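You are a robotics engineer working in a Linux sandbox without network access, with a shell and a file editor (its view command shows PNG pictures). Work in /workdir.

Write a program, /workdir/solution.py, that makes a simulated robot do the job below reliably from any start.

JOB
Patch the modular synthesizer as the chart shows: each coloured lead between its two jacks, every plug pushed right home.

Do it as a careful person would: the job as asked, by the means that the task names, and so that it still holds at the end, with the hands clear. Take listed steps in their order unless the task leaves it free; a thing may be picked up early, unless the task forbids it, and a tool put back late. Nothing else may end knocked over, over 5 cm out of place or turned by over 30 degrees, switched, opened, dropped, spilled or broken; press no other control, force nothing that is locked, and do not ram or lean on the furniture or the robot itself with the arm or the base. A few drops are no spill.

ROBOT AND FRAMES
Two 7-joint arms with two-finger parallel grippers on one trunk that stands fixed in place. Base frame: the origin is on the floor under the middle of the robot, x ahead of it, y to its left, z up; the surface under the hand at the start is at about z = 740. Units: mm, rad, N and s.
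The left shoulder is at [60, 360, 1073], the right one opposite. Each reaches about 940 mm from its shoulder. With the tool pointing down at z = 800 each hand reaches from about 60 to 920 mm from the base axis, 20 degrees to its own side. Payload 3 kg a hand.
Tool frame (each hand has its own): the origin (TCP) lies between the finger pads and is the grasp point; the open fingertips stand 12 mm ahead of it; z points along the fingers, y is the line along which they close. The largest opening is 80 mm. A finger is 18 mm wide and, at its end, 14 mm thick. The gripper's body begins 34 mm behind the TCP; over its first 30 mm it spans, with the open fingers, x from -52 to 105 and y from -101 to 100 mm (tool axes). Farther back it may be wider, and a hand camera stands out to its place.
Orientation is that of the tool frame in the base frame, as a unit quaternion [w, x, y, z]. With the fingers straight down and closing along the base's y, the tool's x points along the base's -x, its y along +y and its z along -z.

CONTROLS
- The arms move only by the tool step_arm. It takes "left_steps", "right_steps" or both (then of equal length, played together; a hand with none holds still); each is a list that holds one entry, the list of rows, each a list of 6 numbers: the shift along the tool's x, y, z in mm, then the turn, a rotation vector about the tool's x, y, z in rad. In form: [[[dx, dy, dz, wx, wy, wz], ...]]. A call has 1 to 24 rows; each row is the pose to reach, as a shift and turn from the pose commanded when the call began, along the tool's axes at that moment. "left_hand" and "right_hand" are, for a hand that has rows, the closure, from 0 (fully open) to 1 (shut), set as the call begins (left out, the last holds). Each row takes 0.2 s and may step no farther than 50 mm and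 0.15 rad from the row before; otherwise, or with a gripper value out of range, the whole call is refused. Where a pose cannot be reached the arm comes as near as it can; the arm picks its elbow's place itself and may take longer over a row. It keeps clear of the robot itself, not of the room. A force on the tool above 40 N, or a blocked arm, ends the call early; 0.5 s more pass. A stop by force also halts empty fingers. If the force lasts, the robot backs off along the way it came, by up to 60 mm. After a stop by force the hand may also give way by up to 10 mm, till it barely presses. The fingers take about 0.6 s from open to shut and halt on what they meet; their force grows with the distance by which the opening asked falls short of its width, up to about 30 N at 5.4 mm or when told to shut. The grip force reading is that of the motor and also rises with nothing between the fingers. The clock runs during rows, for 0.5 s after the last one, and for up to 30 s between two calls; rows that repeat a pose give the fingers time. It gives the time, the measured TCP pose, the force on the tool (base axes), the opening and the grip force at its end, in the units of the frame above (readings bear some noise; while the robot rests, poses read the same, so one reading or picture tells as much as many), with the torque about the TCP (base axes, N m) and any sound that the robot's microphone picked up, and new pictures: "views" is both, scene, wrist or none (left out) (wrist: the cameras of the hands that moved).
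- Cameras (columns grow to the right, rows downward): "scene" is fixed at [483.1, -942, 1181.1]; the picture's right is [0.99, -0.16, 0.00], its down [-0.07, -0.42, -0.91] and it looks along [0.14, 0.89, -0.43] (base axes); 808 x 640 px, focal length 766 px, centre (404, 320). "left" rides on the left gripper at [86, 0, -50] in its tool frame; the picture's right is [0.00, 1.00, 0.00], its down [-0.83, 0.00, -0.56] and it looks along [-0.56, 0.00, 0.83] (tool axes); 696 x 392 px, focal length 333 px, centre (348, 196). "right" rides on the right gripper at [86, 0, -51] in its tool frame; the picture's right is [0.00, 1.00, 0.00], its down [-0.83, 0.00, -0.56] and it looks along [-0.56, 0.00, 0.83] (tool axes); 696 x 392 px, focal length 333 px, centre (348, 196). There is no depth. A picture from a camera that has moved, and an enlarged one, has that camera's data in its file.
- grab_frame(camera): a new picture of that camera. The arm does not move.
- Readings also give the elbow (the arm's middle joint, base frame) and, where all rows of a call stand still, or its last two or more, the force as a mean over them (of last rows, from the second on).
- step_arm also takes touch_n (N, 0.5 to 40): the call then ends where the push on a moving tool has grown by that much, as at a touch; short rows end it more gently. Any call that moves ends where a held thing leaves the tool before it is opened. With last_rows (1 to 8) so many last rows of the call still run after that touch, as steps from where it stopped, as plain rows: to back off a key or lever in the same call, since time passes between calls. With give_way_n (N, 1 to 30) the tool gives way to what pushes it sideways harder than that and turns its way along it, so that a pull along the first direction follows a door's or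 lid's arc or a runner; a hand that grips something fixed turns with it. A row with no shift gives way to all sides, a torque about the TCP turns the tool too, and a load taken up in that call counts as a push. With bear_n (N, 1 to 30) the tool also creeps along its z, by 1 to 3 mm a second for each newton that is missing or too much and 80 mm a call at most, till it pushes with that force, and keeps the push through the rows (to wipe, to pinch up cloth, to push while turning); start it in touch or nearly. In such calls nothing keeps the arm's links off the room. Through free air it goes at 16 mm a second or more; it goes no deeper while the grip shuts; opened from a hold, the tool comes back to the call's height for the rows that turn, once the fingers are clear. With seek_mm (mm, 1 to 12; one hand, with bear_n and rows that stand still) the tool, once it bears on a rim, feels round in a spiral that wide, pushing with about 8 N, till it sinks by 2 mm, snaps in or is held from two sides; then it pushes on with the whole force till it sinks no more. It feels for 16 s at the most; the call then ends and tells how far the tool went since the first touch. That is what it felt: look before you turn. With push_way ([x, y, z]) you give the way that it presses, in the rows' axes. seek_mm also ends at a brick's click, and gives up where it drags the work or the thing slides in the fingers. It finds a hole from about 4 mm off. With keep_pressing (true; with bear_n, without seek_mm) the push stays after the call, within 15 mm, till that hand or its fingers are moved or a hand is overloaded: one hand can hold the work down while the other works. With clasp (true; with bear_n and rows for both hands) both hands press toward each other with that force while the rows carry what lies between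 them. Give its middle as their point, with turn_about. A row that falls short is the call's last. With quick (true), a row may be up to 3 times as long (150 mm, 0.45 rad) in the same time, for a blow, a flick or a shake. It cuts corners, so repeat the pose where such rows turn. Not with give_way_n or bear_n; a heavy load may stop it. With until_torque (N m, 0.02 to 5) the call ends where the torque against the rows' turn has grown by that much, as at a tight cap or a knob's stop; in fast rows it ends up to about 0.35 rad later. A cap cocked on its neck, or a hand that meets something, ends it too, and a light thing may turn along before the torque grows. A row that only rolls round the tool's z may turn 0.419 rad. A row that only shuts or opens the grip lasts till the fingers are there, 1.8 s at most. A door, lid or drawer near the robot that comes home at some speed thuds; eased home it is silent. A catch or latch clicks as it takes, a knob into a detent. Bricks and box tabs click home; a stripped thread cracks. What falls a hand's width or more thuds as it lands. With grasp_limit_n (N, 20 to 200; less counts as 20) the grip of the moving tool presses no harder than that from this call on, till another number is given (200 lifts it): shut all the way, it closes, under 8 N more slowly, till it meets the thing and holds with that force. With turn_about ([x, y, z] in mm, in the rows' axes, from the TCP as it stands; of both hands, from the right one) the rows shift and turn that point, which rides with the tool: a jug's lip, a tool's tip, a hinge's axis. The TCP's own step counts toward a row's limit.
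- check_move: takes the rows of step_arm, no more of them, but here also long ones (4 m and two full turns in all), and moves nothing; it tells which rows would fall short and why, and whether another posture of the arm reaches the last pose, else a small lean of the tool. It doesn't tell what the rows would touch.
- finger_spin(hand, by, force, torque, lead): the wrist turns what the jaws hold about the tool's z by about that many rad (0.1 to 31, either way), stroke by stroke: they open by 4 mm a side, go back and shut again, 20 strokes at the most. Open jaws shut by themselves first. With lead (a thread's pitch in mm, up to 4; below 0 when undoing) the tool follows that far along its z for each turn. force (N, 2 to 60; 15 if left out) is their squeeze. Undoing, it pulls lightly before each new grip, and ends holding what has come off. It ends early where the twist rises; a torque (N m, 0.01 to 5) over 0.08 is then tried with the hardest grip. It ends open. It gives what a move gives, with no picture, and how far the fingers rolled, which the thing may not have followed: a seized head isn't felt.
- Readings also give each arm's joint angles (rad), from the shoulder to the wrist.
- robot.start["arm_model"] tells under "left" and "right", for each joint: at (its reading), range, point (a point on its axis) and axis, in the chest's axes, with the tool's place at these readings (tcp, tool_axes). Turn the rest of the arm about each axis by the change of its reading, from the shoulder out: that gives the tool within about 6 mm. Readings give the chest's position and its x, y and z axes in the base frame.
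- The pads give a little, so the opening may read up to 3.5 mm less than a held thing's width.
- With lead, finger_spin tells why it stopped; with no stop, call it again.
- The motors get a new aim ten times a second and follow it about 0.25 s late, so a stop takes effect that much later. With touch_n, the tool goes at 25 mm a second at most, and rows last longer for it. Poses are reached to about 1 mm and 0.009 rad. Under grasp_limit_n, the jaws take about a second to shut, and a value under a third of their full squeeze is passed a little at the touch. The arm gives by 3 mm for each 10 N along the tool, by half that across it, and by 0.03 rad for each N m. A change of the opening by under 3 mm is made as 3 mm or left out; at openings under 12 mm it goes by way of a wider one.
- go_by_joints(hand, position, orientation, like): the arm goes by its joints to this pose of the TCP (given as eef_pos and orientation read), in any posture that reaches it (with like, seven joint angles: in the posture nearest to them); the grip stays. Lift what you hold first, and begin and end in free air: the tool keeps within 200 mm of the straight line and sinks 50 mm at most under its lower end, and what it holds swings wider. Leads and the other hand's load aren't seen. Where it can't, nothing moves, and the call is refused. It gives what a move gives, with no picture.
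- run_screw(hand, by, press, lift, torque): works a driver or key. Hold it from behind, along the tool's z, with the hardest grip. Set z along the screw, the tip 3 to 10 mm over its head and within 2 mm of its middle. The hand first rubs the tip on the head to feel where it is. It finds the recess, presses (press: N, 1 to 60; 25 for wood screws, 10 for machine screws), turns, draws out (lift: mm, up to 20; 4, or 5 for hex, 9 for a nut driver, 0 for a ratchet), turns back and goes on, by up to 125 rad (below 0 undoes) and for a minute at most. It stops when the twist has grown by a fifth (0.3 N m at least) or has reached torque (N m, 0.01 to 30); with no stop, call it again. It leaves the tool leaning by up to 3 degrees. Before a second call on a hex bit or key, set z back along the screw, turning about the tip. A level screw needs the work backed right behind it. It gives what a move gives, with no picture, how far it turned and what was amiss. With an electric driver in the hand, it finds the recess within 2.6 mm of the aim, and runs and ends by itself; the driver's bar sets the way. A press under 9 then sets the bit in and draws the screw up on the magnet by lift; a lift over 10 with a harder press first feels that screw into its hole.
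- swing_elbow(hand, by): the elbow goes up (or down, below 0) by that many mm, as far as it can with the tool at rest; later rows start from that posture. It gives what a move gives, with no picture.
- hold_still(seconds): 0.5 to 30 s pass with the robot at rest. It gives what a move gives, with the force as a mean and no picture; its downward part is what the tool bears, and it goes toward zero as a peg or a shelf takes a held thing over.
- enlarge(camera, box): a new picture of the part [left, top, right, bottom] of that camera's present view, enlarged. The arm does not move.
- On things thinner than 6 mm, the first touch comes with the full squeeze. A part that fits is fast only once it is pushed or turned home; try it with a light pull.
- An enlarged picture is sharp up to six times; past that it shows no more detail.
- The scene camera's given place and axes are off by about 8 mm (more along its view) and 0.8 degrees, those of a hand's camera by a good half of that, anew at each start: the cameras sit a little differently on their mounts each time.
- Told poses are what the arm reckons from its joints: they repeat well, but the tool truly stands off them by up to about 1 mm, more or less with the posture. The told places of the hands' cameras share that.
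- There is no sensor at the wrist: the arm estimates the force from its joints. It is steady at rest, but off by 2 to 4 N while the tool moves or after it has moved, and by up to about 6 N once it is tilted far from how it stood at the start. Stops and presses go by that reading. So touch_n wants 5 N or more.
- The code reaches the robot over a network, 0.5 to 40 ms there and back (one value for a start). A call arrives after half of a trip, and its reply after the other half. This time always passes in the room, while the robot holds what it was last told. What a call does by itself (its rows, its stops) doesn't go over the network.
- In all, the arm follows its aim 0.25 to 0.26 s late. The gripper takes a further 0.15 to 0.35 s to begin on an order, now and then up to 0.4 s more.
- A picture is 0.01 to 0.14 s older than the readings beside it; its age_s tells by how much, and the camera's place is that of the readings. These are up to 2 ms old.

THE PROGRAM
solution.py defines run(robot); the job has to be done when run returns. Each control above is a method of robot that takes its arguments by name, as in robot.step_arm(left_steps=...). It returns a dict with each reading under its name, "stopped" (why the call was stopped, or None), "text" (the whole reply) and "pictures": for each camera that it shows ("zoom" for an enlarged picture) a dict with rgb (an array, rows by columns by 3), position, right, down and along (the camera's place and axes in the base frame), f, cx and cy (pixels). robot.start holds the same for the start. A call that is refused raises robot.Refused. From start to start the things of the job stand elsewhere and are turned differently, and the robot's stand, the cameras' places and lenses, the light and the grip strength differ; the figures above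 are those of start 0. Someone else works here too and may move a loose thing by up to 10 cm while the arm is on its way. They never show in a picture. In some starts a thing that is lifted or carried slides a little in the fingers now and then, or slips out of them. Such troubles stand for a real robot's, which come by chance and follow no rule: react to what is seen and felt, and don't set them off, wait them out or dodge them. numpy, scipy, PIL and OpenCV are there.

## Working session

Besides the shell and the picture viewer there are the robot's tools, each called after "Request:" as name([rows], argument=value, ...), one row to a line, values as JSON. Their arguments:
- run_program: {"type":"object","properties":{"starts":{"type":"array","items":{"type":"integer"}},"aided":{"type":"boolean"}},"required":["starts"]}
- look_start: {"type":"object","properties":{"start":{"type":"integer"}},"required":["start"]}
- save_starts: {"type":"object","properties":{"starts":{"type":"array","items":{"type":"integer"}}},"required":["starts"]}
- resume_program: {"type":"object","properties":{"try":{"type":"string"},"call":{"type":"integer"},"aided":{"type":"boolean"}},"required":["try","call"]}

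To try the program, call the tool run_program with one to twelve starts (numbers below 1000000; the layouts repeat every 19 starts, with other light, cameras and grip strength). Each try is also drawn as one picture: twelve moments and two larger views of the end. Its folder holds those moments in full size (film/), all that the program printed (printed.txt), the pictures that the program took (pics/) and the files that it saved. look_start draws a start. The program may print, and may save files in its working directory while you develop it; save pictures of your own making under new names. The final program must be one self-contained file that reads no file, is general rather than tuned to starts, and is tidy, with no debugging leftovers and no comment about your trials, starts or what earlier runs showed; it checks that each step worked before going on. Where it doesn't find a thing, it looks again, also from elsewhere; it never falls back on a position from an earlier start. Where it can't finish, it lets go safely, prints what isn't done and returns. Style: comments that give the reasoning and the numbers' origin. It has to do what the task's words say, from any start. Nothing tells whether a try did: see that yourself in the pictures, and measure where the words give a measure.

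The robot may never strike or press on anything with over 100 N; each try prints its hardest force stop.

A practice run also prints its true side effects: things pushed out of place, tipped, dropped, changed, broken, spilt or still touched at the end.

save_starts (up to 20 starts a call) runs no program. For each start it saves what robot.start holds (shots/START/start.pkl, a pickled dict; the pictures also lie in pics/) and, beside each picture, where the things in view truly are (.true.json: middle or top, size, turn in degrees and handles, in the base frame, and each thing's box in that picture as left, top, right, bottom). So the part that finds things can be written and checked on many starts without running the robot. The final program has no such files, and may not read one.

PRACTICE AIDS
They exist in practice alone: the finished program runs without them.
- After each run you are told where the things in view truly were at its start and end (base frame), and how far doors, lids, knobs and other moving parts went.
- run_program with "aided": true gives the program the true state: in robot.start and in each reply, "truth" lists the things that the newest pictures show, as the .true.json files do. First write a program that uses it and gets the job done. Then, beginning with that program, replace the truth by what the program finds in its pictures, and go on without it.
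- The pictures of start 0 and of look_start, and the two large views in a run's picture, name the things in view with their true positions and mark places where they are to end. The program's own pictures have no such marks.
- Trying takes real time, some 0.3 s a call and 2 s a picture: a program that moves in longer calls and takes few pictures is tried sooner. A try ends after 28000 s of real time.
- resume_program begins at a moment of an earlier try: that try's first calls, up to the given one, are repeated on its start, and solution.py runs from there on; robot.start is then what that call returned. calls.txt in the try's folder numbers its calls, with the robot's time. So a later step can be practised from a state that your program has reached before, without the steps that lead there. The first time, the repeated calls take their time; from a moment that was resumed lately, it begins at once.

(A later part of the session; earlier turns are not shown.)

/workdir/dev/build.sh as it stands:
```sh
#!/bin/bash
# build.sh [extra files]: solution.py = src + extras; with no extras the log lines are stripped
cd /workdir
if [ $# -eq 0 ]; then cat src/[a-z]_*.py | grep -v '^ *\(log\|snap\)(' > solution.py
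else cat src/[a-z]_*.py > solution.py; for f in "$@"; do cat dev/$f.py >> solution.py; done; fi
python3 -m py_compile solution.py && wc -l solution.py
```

```bash
cd /workdir; echo "MAX_ROUNDS = 34" > dev/x2.py; dev/build.sh dbg x2; rm -rf dev/src_046; cp -r src dev/src_046; df -h /workdir | tail -1
```

```text
2130 solution.py
/dev/vda        252G   12G   70G  14% /
```

Request:
run_program(starts=[68,20,114,116,102,104,107,108,110,111,112,113])

```text
start 68: the program ran to its end; ended at 2735 s after 1278 calls; force stops 1, the hardest at 40 N; side effects: wj synth was pushed out of place; picture: runs/046_start68/film.png
truly, at the start (base frame, mm): blue patch lead middle [670.0, 378.0, 743.0]; blue plug middle [570.0, 379.0, 746.0], turned 100.0 degrees; blue plug middle [576.0, 341.0, 746.0], turned 100.0 degrees; yellow patch lead middle [622.0, 244.0, 746.0]; yellow plug middle [526.0, 258.0, 746.0], turned 88.0 degrees; yellow plug middle [525.0, 220.0, 746.0], turned 88.0 degrees; purple patch lead middle [713.0, 273.0, 743.0]; purple plug middle [620.0, 238.0, 746.0], turned 121.0 degrees; purple plug middle [639.0, 205.0, 746.0], turned 121.0 degrees; green patch lead middle [665.0, -264.0, 743.0]; green plug middle [565.0, -268.0, 746.0], turned 103.0 degrees; green plug middle [574.0, -305.0, 746.0], turned 103.0 degrees; orange patch lead middle [660.0, -329.0, 743.0]; orange plug middle [563.0, -350.0, 746.0], turned 113.0 degrees; orange plug middle [577.0, -385.0, 746.0], turned 113.0 degrees; red patch lead middle [579.0, -403.0, 743.0]
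truly, at the end (base frame, mm): blue patch lead middle [372.0, -504.0, 751.0]; blue plug middle [386.0, -610.0, 746.0], turned 11.0 degrees; blue plug middle [355.0, -557.0, 747.0], turned -94.0 degrees; yellow patch lead middle [531.0, 178.0, 760.0]; yellow plug middle [463.0, 220.0, 747.0], turned 71.0 degrees; yellow plug middle [497.0, 201.0, 746.0], turned 141.0 degrees; purple patch lead middle [446.0, -50.0, 754.0]; purple plug middle [467.0, -8.0, 746.0], turned 33.0 degrees; purple plug middle [418.0, -83.0, 747.0], turned 62.0 degrees; green patch lead middle [595.0, -478.0, 782.0]; green plug middle [567.0, -472.0, 749.0], turned 119.0 degrees; green plug middle [599.0, -366.0, 800.0], turned 179.0 degrees; orange patch lead middle [331.0, -385.0, 754.0]; orange plug middle [297.0, -529.0, 746.0], turned -26.0 degrees; orange plug middle [378.0, -313.0, 749.0], turned -110.0 degrees; red patch lead middle [622.0, -433.0, 815.0]
truly, parts that move: envelope decay knob turns from 0 (shut) to 270 (open) degrees: 135 at the start, 135 to 135 on the way, 135 at the end; sequencer tempo knob turns from 0 (shut) to 270 (open) degrees: 135 at the start, 135 to 135 on the way, 135 at the end; oscillator tune knob turns from 0 (shut) to 270 (open) degrees: 135 at the start, 135 to 138.4 on the way, 138.3 at the end; amplifier gain knob turns from 0 (shut) to 270 (open) degrees: 135 at the start, 135 to 135 on the way, 135 at the end; modulator rate knob turns from 0 (shut) to 270 (open) degrees: 135 at the start, 135 to 135 on the way, 135 at the end
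Trying anew, as the green lead is caught under the case.
Trying anew, as the blue plug did not go into its jack.
Trying anew, as the green plug did not go into its jack.
Trying anew, as the orange lead is caught under the case.
Trying anew, as the green lead is not where it was.
Trying anew, as the green lead is not where it was.
Trying anew, as the green plug sits too tight to be pulled out.
Trying anew, as the green lead lies nowhere that a hand can take it.
Trying anew, as the red lead is not where it was.
Trying anew, as the yellow plug did not go into its jack.
Trying anew, as the purple plug did not go into its jack.
Trying anew, as the purple plug did not go into its jack.
Trying anew, as the yellow plug did not go into its jack.
Trying anew, as the purple plug did not go into its jack.
Trying anew, as the fingers find no room beside the purple lead.
Trying anew, as the purple plug did not go into its jack.
Trying anew, as the yellow plug did not go into its jack.
Trying anew, as the purple plug did not go into its jack.
Trying anew, as the purple plug did not go into its jack.
Trying anew, as a move was stopped in row 14 (left hand): the arm was blocked (forearm on something outside); the commanded pose is now the measured one.
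seated 0

start 20: the program ran to its end; ended at 2151 s after 1225 calls; force stops 0; side effects: none; picture: runs/046_start20/film.png
truly, at the start (base frame, mm): blue patch lead middle [611.0, 434.0, 743.0]; blue plug middle [524.0, 484.0, 746.0], turned 71.0 degrees; blue plug middle [511.0, 448.0, 746.0], turned 71.0 degrees; yellow patch lead middle [519.0, 409.0, 745.0]; yellow plug middle [420.0, 386.0, 746.0], turned 120.0 degrees; yellow plug middle [439.0, 353.0, 746.0], turned 120.0 degrees; purple patch lead middle [773.0, 281.0, 743.0]; purple plug middle [693.0, 332.0, 746.0], turned 58.0 degrees; purple plug middle [673.0, 300.0, 746.0], turned 58.0 degrees; green patch lead middle [525.0, -234.0, 743.0]; green plug middle [451.0, -167.0, 746.0], turned 59.0 degrees; green plug middle [432.0, -199.0, 746.0], turned 59.0 degrees; orange patch lead middle [759.0, -291.0, 743.0]; orange plug middle [662.0, -267.0, 746.0], turned 87.0 degrees; orange plug middle [660.0, -305.0, 746.0], turned 87.0 degrees; red patch lead middle [727.0, -409.0, 743.0]
truly, at the end (base frame, mm): blue patch lead middle [573.0, -114.0, 805.0]; blue plug middle [608.0, -132.0, 803.0], turned -49.0 degrees; blue plug middle [592.0, -66.0, 803.0], turned 83.0 degrees; yellow patch lead middle [580.0, 190.0, 822.0]; yellow plug middle [593.0, 95.0, 826.0], turned 156.0 degrees; yellow plug middle [582.0, 230.0, 798.0], turned -104.0 degrees; purple patch lead middle [555.0, 1.0, 806.0]; purple plug middle [569.0, 34.0, 803.0], turned -43.0 degrees; purple plug middle [585.0, -32.0, 803.0], turned -106.0 degrees; green patch lead middle [560.0, 132.0, 817.0]; green plug middle [530.0, 199.0, 803.0], turned -43.0 degrees; green plug middle [553.0, 100.0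, 803.0], turned -82.0 degrees; orange patch lead middle [579.0, -13.0, 826.0]; orange plug middle [636.0, -90.0, 804.0], turned 175.0 degrees; orange plug middle [596.0, 75.0, 803.0], turned -99.0 degrees; red patch lead middle [567.0, 49.0, 832.0]
Trying anew, as the yellow plug does not sit right in the right hand.
Trying anew, as the yellow lead is not where it was.
Trying anew, as the left hand fell short of its goal.
Trying anew, as a move was stopped in row 20 (left hand): the arm was blocked (forearm on something outside); the commanded pose is now the measured one.
Trying anew, as the fingers closed to 0.0 mm, which is not the yellow lead.
Trying anew, as the yellow lead is not where it was.
Trying anew, as the yellow lead is not where it was.
Trying anew, as the fingers closed to 0.0 mm, which is not the yellow lead.
Trying anew, as the yellow lead is not where it was.
Trying anew, as the yellow lead is not where it was.
Trying anew, as the fingers find no room beside the yellow lead.
Trying anew, as the fingers find no room beside the yellow lead.
Trying anew, as the fingers find no room beside the yellow lead.
Trying anew, as a move was stopped in row 9 (left hand): the held thing left the tool; the commanded pose is now the measured one.
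Trying anew, as the yellow lead is not where it was.
Trying anew, as the yellow lead is not where it was.
Trying anew, as the fingers closed to 2.2 mm, which is not the yellow lead.
Trying anew, as the orange plug sits too tight to be pulled out.
seated 4

start 114: the program ran to its end; ended at 1621 s after 881 calls; force stops 3, the hardest at 53 N; side effects: none; picture: runs/046_start114/film.png
truly, at the start (base frame, mm): blue patch lead middle [555.0, 276.0, 743.0]; blue plug middle [475.0, 323.0, 746.0], turned 56.0 degrees; blue plug middle [453.0, 292.0, 746.0], turned 56.0 degrees; yellow patch lead middle [615.0, 226.0, 743.0]; yellow plug middle [517.0, 248.0, 746.0], turned 88.0 degrees; yellow plug middle [516.0, 210.0, 746.0], turned 88.0 degrees; purple patch lead middle [606.0, 121.0, 743.0]; purple plug middle [515.0, 163.0, 746.0], turned 76.0 degrees; purple plug middle [506.0, 126.0, 746.0], turned 76.0 degrees; green patch lead middle [605.0, -245.0, 743.0]; green plug middle [536.0, -174.0, 746.0], turned 81.0 degrees; green plug middle [530.0, -212.0, 746.0], turned 81.0 degrees; orange patch lead middle [600.0, -383.0, 743.0]; orange plug middle [510.0, -340.0, 746.0], turned 75.0 degrees; orange plug middle [500.0, -376.0, 746.0], turned 75.0 degrees; red patch lead middle [693.0, -442.0, 743.0]
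truly, at the end (base frame, mm): blue patch lead middle [561.0, -146.0, 861.0]; blue plug middle [617.0, -119.0, 803.0], turned -80.0 degrees; blue plug middle [612.0, -187.0, 803.0], turned -108.0 degrees; yellow patch lead middle [655.0, 156.0, 829.0]; yellow plug middle [675.0, 184.0, 803.0], turned -99.0 degrees; yellow plug middle [670.0, 116.0, 803.0], turned -178.0 degrees; purple patch lead middle [601.0, -48.0, 802.0]; purple plug middle [624.0, -17.0, 803.0], turned -24.0 degrees; purple plug middle [619.0, -85.0, 803.0], turned -94.0 degrees; green patch lead middle [619.0, 83.0, 819.0]; green plug middle [636.0, 152.0, 803.0], turned -56.0 degrees; green plug middle [629.0, 51.0, 803.0], turned -167.0 degrees; orange patch lead middle [626.0, -68.0, 823.0]; orange plug middle [663.0, 14.0, 803.0], turned -103.0 degrees; orange plug middle [650.0, -155.0, 803.0], turned -150.0 degrees; red patch lead middle [616.0, 8.0, 827.0]
truly, parts that move: filter peak knob turns from 0 (shut) to 270 (open) degrees: 135 at the start, 135 to 135 on the way, 135 at the end; amplifier gain knob turns from 0 (shut) to 270 (open) degrees: 135 at the start, 135 to 135 on the way, 135 at the end; modulator rate knob turns from 0 (shut) to 270 (open) degrees: 135 at the start, 135 to 135 on the way, 135 at the end; envelope decay knob turns from 0 (shut) to 270 (open) degrees: 135 at the start, 135 to 135 on the way, 135 at the end; oscillator tune knob turns from 0 (shut) to 270 (open) degrees: 135 at the start, 135 to 135 on the way, 135 at the end; sequencer tempo knob turns from 0 (shut) to 270 (open) degrees: 135 at the start, 135 to 135 on the way, 135 at the end
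Trying anew, as the yellow lead is caught under the case.
All leads are patched.
seated 12

start 116: the program ran to its end; ended at 1459 s after 797 calls; force stops 0; side effects: none; picture: runs/046_start116/film.png
truly, at the start (base frame, mm): blue patch lead middle [572.0, 361.0, 743.0]; blue plug middle [506.0, 437.0, 746.0], turned 52.0 degrees; blue plug middle [482.0, 407.0, 746.0], turned 52.0 degrees; yellow patch lead middle [686.0, 349.0, 743.0]; yellow plug middle [594.0, 390.0, 746.0], turned 77.0 degrees; yellow plug middle [586.0, 352.0, 746.0], turned 77.0 degrees; purple patch lead middle [642.0, 119.0, 743.0]; purple plug middle [563.0, 180.0, 746.0], turned 63.0 degrees; purple plug middle [546.0, 146.0, 746.0], turned 63.0 degrees; green patch lead middle [591.0, -169.0, 743.0]; green plug middle [491.0, -170.0, 746.0], turned 101.0 degrees; green plug middle [498.0, -207.0, 746.0], turned 101.0 degrees; orange patch lead middle [595.0, -280.0, 743.0]; orange plug middle [500.0, -311.0, 746.0], turned 119.0 degrees; orange plug middle [518.0, -344.0, 746.0], turned 119.0 degrees; red patch lead middle [752.0, -446.0, 743.0]
truly, at the end (base frame, mm): blue patch lead middle [693.0, -139.0, 825.0]; blue plug middle [678.0, -124.0, 803.0], turned -90.0 degrees; blue plug middle [677.0, -193.0, 803.0], turned -114.0 degrees; yellow patch lead middle [681.0, 140.0, 825.0]; yellow plug middle [718.0, 113.0, 803.0], turned 42.0 degrees; yellow plug middle [719.0, 181.0, 803.0], turned 107.0 degrees; purple patch lead middle [696.0, -64.0, 827.0]; purple plug middle [680.0, -23.0, 803.0], turned -42.0 degrees; purple plug middle [679.0, -91.0, 803.0], turned -84.0 degrees; green patch lead middle [706.0, 98.0, 818.0]; green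 plug middle [683.0, 148.0, 803.0], turned -83.0 degrees; green plug middle [681.0, 45.0, 803.0], turned -121.0 degrees; orange patch lead middle [702.0, -80.0, 831.0]; orange plug middle [714.0, -159.0, 803.0], turned 108.0 degrees; orange plug middle [717.0, 11.0, 803.0], turned 104.0 degrees; red patch lead middle [714.0, 2.0, 830.0]
truly, parts that move: sequencer tempo knob turns from 0 (shut) to 270 (open) degrees: 135 at the start, 135 to 135 on the way, 135 at the end; amplifier gain knob turns from 0 (shut) to 270 (open) degrees: 135 at the start, 135 to 135 on the way, 135 at the end; modulator rate knob turns from 0 (shut) to 270 (open) degrees: 135 at the start, 135 to 135 on the way, 135 at the end; filter peak knob turns from 0 (shut) to 270 (open) degrees: 135 at the start, 135 to 135 on the way, 135 at the end
All leads are patched.
seated 12

start 102: the program ran to its end; ended at 1749 s after 981 calls; force stops 0; side effects: none; picture: runs/046_start102/film.png
truly, at the start (base frame, mm): blue patch lead middle [705.0, 454.0, 743.0]; blue plug middle [607.0, 479.0, 746.0], turned 86.0 degrees; blue plug middle [605.0, 442.0, 746.0], turned 86.0 degrees; yellow patch lead middle [567.0, 364.0, 743.0]; yellow plug middle [483.0, 419.0, 746.0], turned 67.0 degrees; yellow plug middle [469.0, 384.0, 746.0], turned 67.0 degrees; purple patch lead middle [656.0, 278.0, 743.0]; purple plug middle [568.0, 326.0, 746.0], turned 72.0 degrees; purple plug middle [556.0, 290.0, 746.0], turned 72.0 degrees; green patch lead middle [586.0, -122.0, 743.0]; green plug middle [487.0, -137.0, 746.0], turned 109.0 degrees; green plug middle [500.0, -173.0, 746.0], turned 109.0 degrees; orange patch lead middle [568.0, -339.0, 743.0]; orange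 plug middle [489.0, -277.0, 746.0], turned 62.0 degrees; orange plug middle [472.0, -311.0, 746.0], turned 62.0 degrees; red patch lead middle [755.0, -336.0, 743.0]
truly, at the end (base frame, mm): blue patch lead middle [648.0, -111.0, 823.0]; blue plug middle [622.0, -96.0, 803.0], turned -74.0 degrees; blue plug middle [626.0, -164.0, 803.0], turned -117.0 degrees; yellow patch lead middle [598.0, 183.0, 825.0]; yellow plug middle [638.0, 212.0, 804.0], turned -147.0 degrees; yellow plug middle [642.0, 144.0, 803.0], turned -109.0 degrees; purple patch lead middle [581.0, 10.0, 837.0]; purple plug middle [615.0, 6.0, 803.0], turned -77.0 degrees; purple plug middle [620.0, -62.0, 803.0], turned -123.0 degrees; green patch lead middle [581.0, 127.0, 808.0]; green plug middle [604.0, 176.0, 803.0], turned -93.0 degrees; green plug middle [611.0, 74.0, 803.0], turned 98.0 degrees; orange patch lead middle [647.0, -52.0, 826.0]; orange plug middle [649.0, 43.0, 803.0], turned -68.0 degrees; orange plug middle [660.0, -127.0, 803.0], turned -168.0 degrees; red patch lead middle [642.0, 33.0, 828.0]
truly, parts that move: oscillator tune knob turns from 0 (shut) to 270 (open) degrees: 135 at the start, 135 to 135 on the way, 135 at the end; amplifier gain knob turns from 0 (shut) to 270 (open) degrees: 135 at the start, 135 to 135 on the way, 135 at the end; filter peak knob turns from 0 (shut) to 270 (open) degrees: 135 at the start, 135 to 135 on the way, 135 at the end; modulator rate knob turns from 0 (shut) to 270 (open) degrees: 135 at the start, 135 to 135 on the way, 135 at the end; envelope decay knob turns from 0 (shut) to 270 (open) degrees: 135 at the start, 135 to 135 on the way, 135 at the end; sequencer tempo knob turns from 0 (shut) to 270 (open) degrees: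 135 at the start, 135 to 135 on the way, 135 at the end
Trying anew, as the purple lead is caught under the case.
Trying anew, as the fingers find no room beside the purple lead.
Trying anew, as the fingers find no room beside the purple lead.
Trying anew, as the purple lead is caught under the case.
Trying anew, as the fingers find no room beside the purple lead.
Trying anew, as the purple lead is caught under the case.
All leads are patched.
seated 12

start 104: the program ran to its end; ended at 1612 s after 855 calls; force stops 0; side effects: none; picture: runs/046_start104/film.png
truly, at the start (base frame, mm): blue patch lead middle [580.0, 396.0, 745.0]; blue plug middle [501.0, 457.0, 746.0], turned 64.0 degrees; blue plug middle [484.0, 423.0, 746.0], turned 64.0 degrees; yellow patch lead middle [676.0, 452.0, 743.0]; yellow plug middle [576.0, 443.0, 746.0], turned 106.0 degrees; yellow plug middle [587.0, 406.0, 746.0], turned 106.0 degrees; purple patch lead middle [650.0, 284.0, 743.0]; purple plug middle [561.0, 292.0, 746.0], turned 77.0 degrees; purple plug middle [552.0, 255.0, 746.0], turned 77.0 degrees; green patch lead middle [599.0, -161.0, 743.0]; green plug middle [500.0, -145.0, 746.0], turned 91.0 degrees; green plug middle [501.0, -183.0, 746.0], turned 91.0 degrees; orange patch lead middle [604.0, -280.0, 743.0]; orange plug middle [510.0, -245.0, 746.0], turned 81.0 degrees; orange plug middle [504.0, -282.0, 746.0], turned 80.0 degrees; red patch lead middle [614.0, -349.0, 743.0]
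truly, at the end (base frame, mm): blue patch lead middle [648.0, -77.0, 821.0]; blue plug middle [656.0, -69.0, 803.0], turned -84.0 degrees; blue plug middle [653.0, -137.0, 803.0], turned -96.0 degrees; yellow patch lead middle [672.0, 185.0, 830.0]; yellow plug middle [703.0, 235.0, 803.0], turned -78.0 degrees; yellow plug middle [701.0, 167.0, 803.0], turned 144.0 degrees; purple patch lead middle [648.0, -38.0, 820.0]; purple plug middle [660.0, 33.0, 803.0], turned -2.0 degrees; purple plug middle [657.0, -35.0, 803.0], turned -70.0 degrees; green patch lead middle [613.0, 153.0, 836.0]; green plug middle [666.0, 203.0, 803.0], turned 166.0 degrees; green plug middle [662.0, 100.0, 803.0], turned 147.0 degrees; orange patch lead middle [662.0, -19.0, 825.0]; orange plug middle [697.0, 65.0, 803.0], turned -78.0 degrees; orange plug middle [690.0, -105.0, 803.0], turned -148.0 degrees; red patch lead middle [694.0, 60.0, 846.0]
Trying anew, as the green lead is caught under the case.
All leads are patched.
seated 12

start 107: the program ran to its end; ended at 1364 s after 742 calls; force stops 0; side effects: none; picture: runs/046_start107/film.png
truly, at the start (base frame, mm): blue patch lead middle [628.0, 310.0, 743.0]; blue plug middle [548.0, 259.0, 746.0], turned 121.0 degrees; blue plug middle [567.0, 226.0, 746.0], turned 121.0 degrees; yellow patch lead middle [756.0, 283.0, 743.0]; yellow plug middle [659.0, 307.0, 746.0], turned 87.0 degrees; yellow plug middle [657.0, 269.0, 746.0], turned 87.0 degrees; purple patch lead middle [638.0, 92.0, 743.0]; purple plug middle [558.0, 152.0, 746.0], turned 64.0 degrees; purple plug middle [541.0, 118.0, 746.0], turned 64.0 degrees; green patch lead middle [644.0, -214.0, 791.0]; green plug middle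 [579.0, -184.0, 746.0], turned 85.0 degrees; green plug middle [576.0, -222.0, 746.0], turned 85.0 degrees; orange patch lead middle [722.0, -325.0, 743.0]; orange plug middle [630.0, -363.0, 746.0], turned 123.0 degrees; orange plug middle [650.0, -394.0, 746.0], turned 123.0 degrees; red patch lead middle [653.0, -456.0, 743.0]
truly, at the end (base frame, mm): blue patch lead middle [644.0, -213.0, 804.0]; blue plug middle [668.0, -183.0, 803.0], turned -69.0 degrees; blue plug middle [668.0, -251.0, 803.0], turned -119.0 degrees; yellow patch lead middle [740.0, 90.0, 824.0]; yellow plug middle [707.0, 123.0, 804.0], turned -59.0 degrees; yellow plug middle [706.0, 55.0, 803.0], turned -106.0 degrees; purple patch lead middle [666.0, -127.0, 839.0]; purple plug middle [669.0, -80.0, 803.0], turned -52.0 degrees; purple plug middle [669.0, -149.0, 803.0], turned -75.0 degrees; green patch lead middle [649.0, 35.0, 808.0]; green plug middle [671.0, 89.0, 803.0], turned -82.0 degrees; green plug middle [670.0, -13.0, 803.0], turned -119.0 degrees; orange patch lead middle [722.0, -131.0, 824.0]; orange plug middle [706.0, -47.0, 803.0], turned -84.0 degrees; orange plug middle [704.0, -217.0, 803.0], turned -144.0 degrees; red patch lead middle [662.0, -75.0, 827.0]
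truly, parts that move: modulator rate knob turns from 0 (shut) to 270 (open) degrees: 135 at the start, 135 to 135 on the way, 135 at the end; envelope decay knob turns from 0 (shut) to 270 (open) degrees: 135 at the start, 135 to 135 on the way, 135 at the end; amplifier gain knob turns from 0 (shut) to 270 (open) degrees: 135 at the start, 135 to 135 on the way, 135 at the end; filter peak knob turns from 0 (shut) to 270 (open) degrees: 135 at the start, 135 to 135 on the way, 135 at the end; oscillator tune knob turns from 0 (shut) to 270 (open) degrees: 135 at the start, 135 to 135 on the way, 135 at the end; sequencer tempo knob turns from 0 (shut) to 270 (open) degrees: 135 at the start, 135 to 135 on the way, 135 at the end
All leads are patched.
seated 12

start 108: the program ran to its end; ended at 1789 s after 984 calls; force stops 0; side effects: none; picture: runs/046_start108/film.png
truly, at the start (base frame, mm): blue patch lead middle [647.0, 487.0, 743.0]; blue plug middle [546.0, 480.0, 746.0], turned 105.0 degrees; blue plug middle [556.0, 444.0, 746.0], turned 105.0 degrees; yellow patch lead middle [603.0, 399.0, 743.0]; yellow plug middle [503.0, 403.0, 746.0], turned 98.0 degrees; yellow plug middle [508.0, 366.0, 746.0], turned 98.0 degrees; purple patch lead middle [556.0, 274.0, 743.0]; purple plug middle [466.0, 231.0, 746.0], turned 126.0 degrees; purple plug middle [489.0, 201.0, 746.0], turned 126.0 degrees; green patch lead middle [579.0, -188.0, 743.0]; green plug middle [522.0, -129.0, 746.0], turned 113.0 degrees; green plug middle [537.0, -164.0, 746.0], turned 113.0 degrees; orange patch lead middle [602.0, -316.0, 743.0]; orange plug middle [521.0, -257.0, 746.0], turned 65.0 degrees; orange plug middle [505.0, -292.0,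 746.0], turned 65.0 degrees; red patch lead middle [630.0, -397.0, 743.0]
truly, at the end (base frame, mm): blue patch lead middle [580.0, -123.0, 803.0]; blue plug middle [610.0, -151.0, 803.0], turned -65.0 degrees; blue plug middle [612.0, -83.0, 803.0], turned 72.0 degrees; yellow patch lead middle [682.0, 197.0, 825.0]; yellow plug middle [652.0, 222.0, 803.0], turned -49.0 degrees; yellow plug middle [651.0, 154.0, 803.0], turned -118.0 degrees; purple patch lead middle [591.0, -8.0, 809.0]; purple plug middle [613.0, 19.0, 803.0], turned -26.0 degrees; purple plug middle [612.0, -49.0, 803.0], turned -116.0 degrees; green patch lead middle [565.0, 134.0, 822.0]; green plug middle [615.0, 189.0, 803.0], turned -65.0 degrees; green plug middle [614.0, 87.0, 803.0], turned 15.0 degrees; orange patch lead middle [609.0, -27.0, 831.0]; orange plug middle [649.0, 52.0, 803.0], turned 155.0 degrees; orange plug middle [647.0, -118.0, 803.0], turned 16.0 degrees; red patch lead middle [649.0, 41.0, 824.0]
truly, parts that move: amplifier gain knob turns from 0 (shut) to 270 (open) degrees: 135 at the start, 135 to 135 on the way, 135 at the end; filter peak knob turns from 0 (shut) to 270 (open) degrees: 135 at the start, 135 to 135 on the way, 135 at the end; sequencer tempo knob turns from 0 (shut) to 270 (open) degrees: 135 at the start, 135 to 135 on the way, 135 at the end; envelope decay knob turns from 0 (shut) to 270 (open) degrees: 135 at the start, 135 to 135 on the way, 135 at the end; modulator rate knob turns from 0 (shut) to 270 (open) degrees: 135 at the start, 135 to 135 on the way, 135 at the end; oscillator tune knob turns from 0 (shut) to 270 (open) degrees: 135 at the start, 135 to 135 on the way, 135 at the end
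All leads are patched.
seated 12

start 110: the program ran to its end; ended at 1865 s after 1017 calls; force stops 0; side effects: none; picture: runs/046_start110/film.png
truly, at the start (base frame, mm): blue patch lead middle [836.0, 424.0, 743.0]; blue plug middle [743.0, 464.0, 746.0], turned 77.0 degrees; blue plug middle [735.0, 427.0, 746.0], turned 77.0 degrees; yellow patch lead middle [586.0, 289.0, 743.0]; yellow plug middle [510.0, 354.0, 746.0], turned 60.0 degrees; yellow plug middle [491.0, 321.0, 746.0], turned 60.0 degrees; purple patch lead middle [586.0, 196.0, 743.0]; purple plug middle [504.0, 254.0, 746.0], turned 65.0 degrees; purple plug middle [489.0, 220.0, 746.0], turned 65.0 degrees; green patch lead middle [574.0, -122.0, 743.0]; green plug middle [484.0, -79.0, 746.0], turned 75.0 degrees; green plug middle [475.0, -116.0, 746.0], turned 75.0 degrees; orange patch lead middle [645.0, -234.0, 743.0]; orange plug middle [555.0, -277.0, 746.0], turned 126.0 degrees; orange plug middle [577.0, -308.0, 746.0], turned 126.0 degrees; red patch lead middle [569.0, -328.0, 745.0]
truly, at the end (base frame, mm): blue patch lead middle [689.0, -114.0, 816.0]; blue plug middle [657.0, -86.0, 803.0], turned -60.0 degrees; blue plug middle [665.0, -154.0, 803.0], turned -112.0 degrees; yellow patch lead middle [683.0, 179.0, 847.0]; yellow plug middle [665.0, 155.0, 803.0], turned -167.0 degrees; yellow plug middle [657.0, 222.0, 803.0], turned 106.0 degrees; purple patch lead middle [623.0, -28.0, 805.0]; purple plug middle [645.0, 15.0, 803.0], turned -23.0 degrees; purple plug middle [653.0, -52.0, 803.0], turned -83.0 degrees; green patch lead middle [654.0, 119.0, 819.0]; green plug middle [625.0, 184.0, 804.0], turned -38.0 degrees; green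 plug middle [637.0, 83.0, 803.0], turned -109.0 degrees; orange patch lead middle [706.0, -37.0, 821.0]; orange plug middle [677.0, 53.0, 803.0], turned -48.0 degrees; orange plug middle [697.0, -116.0, 803.0], turned -121.0 degrees; red patch lead middle [672.0, 42.0, 827.0]
truly, parts that move: oscillator tune knob turns from 0 (shut) to 270 (open) degrees: 135 at the start, 135 to 135 on the way, 135 at the end; envelope decay knob turns from 0 (shut) to 270 (open) degrees: 135 at the start, 135 to 135 on the way, 135 at the end; amplifier gain knob turns from 0 (shut) to 270 (open) degrees: 135 at the start, 135 to 135 on the way, 135 at the end; filter peak knob turns from 0 (shut) to 270 (open) degrees: 135 at the start, 135 to 135 on the way, 135 at the end; modulator rate knob turns from 0 (shut) to 270 (open) degrees: 135 at the start, 135 to 135 on the way, 135 at the end; sequencer tempo knob turns from 0 (shut) to 270 (open) degrees: 135 at the start, 135 to 135 on the way, 135 at the end
Trying anew, as the yellow lead is caught under the case.
Going on with a kinked cord, as the fingers find no room beside the orange lead.
All leads are patched.
seated 12

start 111: the program ran to its end; ended at 1478 s after 797 calls; force stops 0; side effects: none; picture: runs/046_start111/film.png
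truly, at the start (base frame, mm): blue patch lead middle [599.0, 409.0, 743.0]; blue plug middle [498.0, 401.0, 746.0], turned 106.0 degrees; blue plug middle [508.0, 364.0, 746.0], turned 106.0 degrees; yellow patch lead middle [609.0, 273.0, 743.0]; yellow plug middle [512.0, 298.0, 746.0], turned 86.0 degrees; yellow plug middle [510.0, 261.0, 746.0], turned 86.0 degrees; purple patch lead middle [545.0, 114.0, 743.0]; purple plug middle [449.0, 141.0, 746.0], turned 85.0 degrees; purple plug middle [445.0, 103.0, 746.0], turned 85.0 degrees; green patch lead middle [521.0, -261.0, 743.0]; green plug middle [436.0, -207.0, 746.0], turned 68.0 degrees; green plug middle [422.0, -243.0, 746.0], turned 68.0 degrees; orange patch lead middle [607.0, -416.0, 743.0]; orange plug middle [523.0, -365.0, 746.0], turned 64.0 degrees; orange plug middle [507.0, -399.0, 746.0], turned 64.0 degrees; red patch lead middle [753.0, -503.0, 743.0]
truly, at the end (base frame, mm): blue patch lead middle [602.0, -182.0, 822.0]; blue plug middle [603.0, -174.0, 803.0], turned -99.0 degrees; blue plug middle [592.0, -241.0, 803.0], turned -109.0 degrees; yellow patch lead middle [656.0, 107.0, 821.0]; yellow plug middle [687.0, 122.0, 804.0], turned -20.0 degrees; yellow plug middle [676.0, 55.0, 803.0], turned -112.0 degrees; purple patch lead middle [639.0, -94.0, 822.0]; purple plug middle [619.0, -73.0, 803.0], turned -81.0 degrees; purple plug middle [608.0, -140.0, 803.0], turned -109.0 degrees; green patch lead middle [675.0, 43.0, 821.0]; green plug middle [630.0, -6.0, 803.0], turned -152.0 degrees; green plug middle [646.0, 95.0, 803.0], turned 106.0 degrees; orange patch lead middle [610.0, -119.0, 822.0]; orange plug middle [633.0, -213.0, 803.0], turned 173.0 degrees;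 orange plug middle [660.0, -45.0, 803.0], turned -129.0 degrees; red patch lead middle [610.0, -51.0, 818.0]
truly, parts that move: modulator rate knob turns from 0 (shut) to 270 (open) degrees: 135 at the start, 135 to 135 on the way, 135 at the end; envelope decay knob turns from 0 (shut) to 270 (open) degrees: 135 at the start, 135 to 135 on the way, 135 at the end; amplifier gain knob turns from 0 (shut) to 270 (open) degrees: 135 at the start, 135 to 135 on the way, 135 at the end; filter peak knob turns from 0 (shut) to 270 (open) degrees: 135 at the start, 135 to 135 on the way, 135 at the end
Trying anew, as the green lead is caught under the case.
All leads are patched.
seated 12

start 112: the program ran to its end; ended at 1540 s after 822 calls; force stops 0; side effects: none; picture: runs/046_start112/film.png
truly, at the start (base frame, mm): blue patch lead middle [594.0, 363.0, 743.0]; blue plug middle [494.0, 373.0, 746.0], turned 95.0 degrees; blue plug middle [497.0, 335.0, 746.0], turned 95.0 degrees; yellow patch lead middle [800.0, 327.0, 743.0]; yellow plug middle [703.0, 304.0, 746.0], turned 114.0 degrees; yellow plug middle [718.0, 270.0, 746.0], turned 114.0 degrees; purple patch lead middle [648.0, 159.0, 743.0]; purple plug middle [548.0, 168.0, 746.0], turned 96.0 degrees; purple plug middle [552.0, 131.0, 746.0], turned 96.0 degrees; green patch lead middle [643.0, -299.0, 743.0]; green plug middle [538.0, -295.0, 746.0], turned 95.0 degrees; green plug middle [556.0, -335.0, 746.0], turned 97.0 degrees; orange patch lead middle [617.0, -379.0, 743.0]; orange plug middle [521.0, -395.0, 746.0], turned 109.0 degrees; orange plug middle [529.0, -432.0, 746.0], turned 113.0 degrees; red patch lead middle [768.0, -528.0, 743.0]
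truly, at the end (base frame, mm): blue patch lead middle [707.0, -213.0, 822.0]; blue plug middle [718.0, -203.0, 803.0], turned -31.0 degrees; blue plug middle [738.0, -268.0, 803.0], turned -122.0 degrees; yellow patch lead middle [635.0, 60.0, 830.0]; yellow plug middle [659.0, 99.0, 803.0], turned -16.0 degrees; yellow plug middle [680.0, 34.0, 803.0], turned -90.0 degrees; purple patch lead middle [729.0, -140.0, 822.0]; purple plug middle [687.0, -106.0, 803.0], turned -39.0 degrees; purple plug middle [707.0, -171.0, 803.0], turned -78.0 degrees; green patch lead middle [691.0, 7.0, 819.0]; green plug middle [635.0, 56.0, 803.0], turned -25.0 degrees; green plug middle [666.0, -41.0, 803.0], turned -166.0 degrees; orange patch lead middle [750.0, -142.0, 823.0]; orange plug middle [711.0, -63.0, 803.0], turned -47.0 degrees; orange plug middle [762.0, -225.0, 803.0], turned -63.0 degrees; red patch lead middle [710.0, -76.0, 824.0]
truly, parts that move: sequencer tempo knob turns from 0 (shut) to 270 (open) degrees: 135 at the start, 135 to 135 on the way, 135 at the end; amplifier gain knob turns from 0 (shut) to 270 (open) degrees: 135 at the start, 135 to 135 on the way, 135 at the end; filter peak knob turns from 0 (shut) to 270 (open) degrees: 135 at the start, 135 to 135 on the way, 135 at the end; modulator rate knob turns from 0 (shut) to 270 (open) degrees: 135 at the start, 135 to 135 on the way, 135 at the end; oscillator tune knob turns from 0 (shut) to 270 (open) degrees: 135 at the start, 135 to 135 on the way, 135 at the end; envelope decay knob turns from 0 (shut) to 270 (open) degrees: 135 at the start, 135 to 135 on the way, 135 at the end
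Trying anew, as the purple lead is caught under the case.
All leads are patched.
seated 12

start 113: the program ran to its end; ended at 1498 s after 805 calls; force stops 0; side effects: none; picture: runs/046_start113/film.png
truly, at the start (base frame, mm): blue patch lead middle [741.0, 386.0, 743.0]; blue plug middle [655.0, 439.0, 746.0], turned 69.0 degrees; blue plug middle [641.0, 403.0, 746.0], turned 69.0 degrees; yellow patch lead middle [532.0, 341.0, 743.0]; yellow plug middle [436.0, 311.0, 746.0], turned 118.0 degrees; yellow plug middle [454.0, 277.0, 746.0], turned 118.0 degrees; purple patch lead middle [587.0, 101.0, 743.0]; purple plug middle [513.0, 168.0, 746.0], turned 59.0 degrees; purple plug middle [493.0, 136.0, 746.0], turned 59.0 degrees; green patch lead middle [548.0, -123.0, 743.0]; green plug middle [452.0, -154.0, 746.0], turned 119.0 degrees; green plug middle [471.0, -187.0, 746.0], turned 119.0 degrees; orange patch lead middle [586.0, -335.0, 743.0]; orange plug middle [488.0, -317.0, 746.0], turned 90.0 degrees; orange plug middle [488.0, -355.0, 746.0], turned 90.0 degrees; red patch lead middle [669.0, -417.0, 743.0]
truly, at the end (base frame, mm): blue patch lead middle [609.0, -153.0, 823.0]; blue plug middle [594.0, -138.0, 803.0], turned -91.0 degrees; blue plug middle [593.0, -206.0, 803.0], turned -102.0 degrees; yellow patch lead middle [598.0, 128.0, 825.0]; yellow plug middle [629.0, 168.0, 804.0], turned -16.0 degrees; yellow plug middle [630.0, 100.0, 803.0], turned -100.0 degrees; purple patch lead middle [573.0, -72.0, 805.0]; purple plug middle [593.0, -36.0, 803.0], turned 113.0 degrees; purple plug middle [593.0, -104.0, 803.0], turned -98.0 degrees; green patch lead middle [565.0, 82.0, 807.0]; green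 plug middle [593.0, 134.0, 803.0], turned 123.0 degrees; green plug middle [594.0, 32.0, 803.0], turned -140.0 degrees; orange patch lead middle [600.0, -88.0, 826.0]; orange plug middle [629.0, -2.0, 803.0], turned -75.0 degrees; orange plug middle [630.0, -172.0, 803.0], turned -140.0 degrees; red patch lead middle [587.0, -25.0, 821.0]
truly, parts that move: sequencer tempo knob turns from 0 (shut) to 270 (open) degrees: 135 at the start, 135 to 135 on the way, 135 at the end; envelope decay knob turns from 0 (shut) to 270 (open) degrees: 135 at the start, 135 to 135 on the way, 135 at the end; filter peak knob turns from 0 (shut) to 270 (open) degrees: 135 at the start, 135 to 135 on the way, 135 at the end; amplifier gain knob turns from 0 (shut) to 270 (open) degrees: 135 at the start, 135 to 135 on the way, 135 at the end; modulator rate knob turns from 0 (shut) to 270 (open) degrees: 135 at the start, 135 to 135 on the way, 135 at the end
Trying anew, as the green lead is caught under the case.
All leads are patched.
seated 12
```

```bash
cd /workdir; python3 dev/sum.py 046_start68 046_start20 046_start102 | cut -c1-200
```

```text
#### 046_start68
r1 c24 green a- j1 R 554 -269 746 -167 0 plug PIN !! green lead is caught under case
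r2 c61 green a- j- R 584 -263 745 -174 0 plug PIN
r3 c97 blue a- j15 L 565 340 746 -169 0 plug  [in F 9.91] !! blue plug did not go into its jack
r4 c147 green a- j1 R 473 91 746 161 0 plug  [in F 19.2] [in F 4.65] !! green plug did not go into its jack
r6 c288 red a5 j10 L 491 13 746 -127 0 plug  {refused} [in F 7.59] ok
r7 c342 blue a- j- R 450 -391 746 -113 0 plug 
r8 c363 orange a- j7 R 543 -351 746 -141 0 plug PIN !! orange lead is caught under case
r9 c399 orange a- j- R 571 -328 746 -142 0 plug PIN {refused}
r11 c492 green a6 j- L 611 26 742 -180 0 cord  !! green lead is not where it was
r12 c507 green a6 j- L 610 26 742 177 0 cord  !! green lead is not where it was
r13 c521 green a6 j- - 
r14 c534 green a6 j- - 
r15 c547 green a6 j- -  !! green plug sits too tight to be pulled out (chk 6 m1.0 z3.2 s1.0) {home ['heard: snap']}
r16 c592 green a6 j- - 
r17 c606 green a6 j- - 
r18 c619 green a6 j- - 
r19 c632 green a6 j- - 
r20 c645 green a6 j- - 
r21 c658 green a6 j- R 602 -11 746 -147 -40 plug 
r22 c681 green a6 j- -  !! green lead lies nowhere that a hand can take it (chk 5 m0.0 z0. s0.0) (chk 6 m0.0 z0. s0.0) (chk 10 m0.0 z0. s0.0) (chk 5 m0.0 z0. s0.0) (chk 6 m0.0 z0. s0.0) (chk 10 m0.0 z
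r23 c721 red a- j5 R 529 -429 746 85 0 plug  !! red lead is not where it was
r24 c738 yellow a- j3 L 513 222 746 178 0 plug  [in F -40.66] !! yellow plug did not go into its jack
r25 c790 purple a- j11 L 610 233 746 -149 0 plug  [in F -34.15] !! purple plug did not go into its jack
r26 c845 purple a- j8 R 408 -101 746 112 0 plug  [in F -32.2] !! purple plug did not go into its jack
r27 c897 yellow a- j3 L 456 39 746 101 -15 plug  [in F -35.86] !! yellow plug did not go into its jack
r28 c950 purple a- j11 L 322 6 746 148 0 plug  [in F -34.66] !! purple plug did not go into its jack
r29 c1002 purple a- j8 R 553 -212 746 -165 0 plug  !! fingers find no room beside purple lead
r30 c1036 purple a- j8 R 544 -57 746 164 15 plug  [in F -33.75] !! purple plug did not go into its jack
r31 c1090 yellow a- j2 R 422 -69 746 -119 0 plug  [in F -36.22] !! yellow plug did not go into its jack
r32 c1143 purple a- j11 L 393 289 746 172 0 plug  [in F -33.78] !! purple plug did not go into its jack
r33 c1196 purple a- j8 R 477 -83 746 -5 0 plug  [in F -33.19] !! purple plug did not go into its jack
r34 c1250 yellow a- j3 L 433 203 746 -104 0 plug  !! a move was l:blk-fore
END seated [] real 7398 s
#### 046_start20
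r7 c340 purple a- j- L 759 302 741 -8 0 cord 
r9 c418 purple a11 j8 L 402 -19 745 -169 0 plug  {refused} [in F 5.32] ok
r11 c521 yellow a3 j2 R 446 155 745 -129 0 plug  !! yellow plug does not sit right in right hand
r12 c556 yellow a3 j- L 443 222 741 -179 0 cord  !! yellow lead is not where it was
r13 c570 yellow a3 j2 R 336 248 745 -151 0 plug  !! left hand fell short of its goal
r14 c601 yellow a3 j- R 341 257 745 -177 0 plug 
r15 c623 yellow a3 j2 L 357 86 745 -137 0 plug  {refused} {refused} {refused} !! a move was l:blk-fore
r16 c652 yellow a3 j2 - 
r17 c682 yellow a- j- L 643 357 741 84 0 cord 
r19 c769 orange a7 j13 R 370 48 745 -148 0 plug  {refused} [in F 5.09] ok
r20 c831 yellow a- j- L 403 212 741 -158 0 cord  !! fingers closed to 0.0 mm, which is not yellow lead
r21 c851 yellow a- j- L 390 112 741 -31 0 cord 
r22 c872 yellow a- j3 L 723 331 745 58 0 plug  !! yellow lead is not where it was
r23 c895 yellow a- j- R 673 -564 741 0 0 cord  !! yellow lead is not where it was
r24 c918 yellow a- j- R 790 -564 741 0 0 cord  !! fingers closed to 0.0 mm, which is not yellow lead
r25 c948 yellow a- j- L 567 202 793 18 0 cord  !! yellow lead is not where it was
r26 c966 yellow a- j- L 569 167 793 -27 0 cord  !! yellow lead is not where it was
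r27 c984 yellow a- j3 L 577 238 797 132 0 plug  !! fingers find no room beside yellow lead
r28 c1008 yellow a- j2 L 574 239 797 142 0 plug  !! fingers find no room beside yellow lead
r29 c1033 yellow a- j2 L 574 238 797 144 0 plug  !! fingers find no room beside yellow lead
r30 c1065 yellow a- j3 L 561 53 797 -116 0 plug  !! a move was l:held thing left tool
r31 c1088 yellow a- j3 L 582 39 797 -105 0 plug  !! yellow lead is not where it was
r32 c1102 yellow a- j3 R 594 39 797 -85 0 plug  !! yellow lead is not where it was
r33 c1116 yellow a- j- L 592 52 796 94 0 plug  !! fingers closed to 2.2 mm, which is not yellow lead (chk 5 m0.0 z0. s0.0) (chk 7 m0.0 z0. s0.0) (chk 1 m0.0 z0. s0.0) (chk 6 m0.0 z0. s0.0) (chk 8 m0.0
r34 c1193 orange a13 j- -  !! orange plug sits too tight to be pulled out (chk 8 m0.46 z4.9 s0.89)
END seated [1, 6, 8, 13] real 5531 s
#### 046_start102
r3 c164 purple a- j11 L 545 293 746 161 0 plug PIN !! purple lead is caught under case
r4 c200 purple a- j- L 592 319 745 164 -30 plug PIN !! fingers find no room beside purple lead
r5 c234 purple a- j- L 591 318 748 162 -15 plug PIN !! fingers find no room beside purple lead
r6 c268 purple a- j- L 554 290 746 162 0 plug PIN !! purple lead is caught under case
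r9 c408 purple a- j- L 590 320 747 164 -30 plug PIN !! fingers find no room beside purple lead
r10 c442 purple a- j11 L 537 297 746 162 0 plug PIN !! purple lead is caught under case
r11 c479 purple a- j- L 569 287 745 161 -30 plug PIN
r15 c669 orange a7 j13 R 461 28 746 146 0 plug  {refused} [in F 2.84] ok
r17 c775 yellow a3 j2 L 462 193 746 -159 0 plug  {refused} [in F 4.87] ok
r19 c907 purple a8 j11 R 393 67 746 142 0 plug  {refused} [in F 2.0] ok
END seated [1, 2, 3, 5, 6, 7, 8, 10, 11, 12, 13, 15] real 47
```

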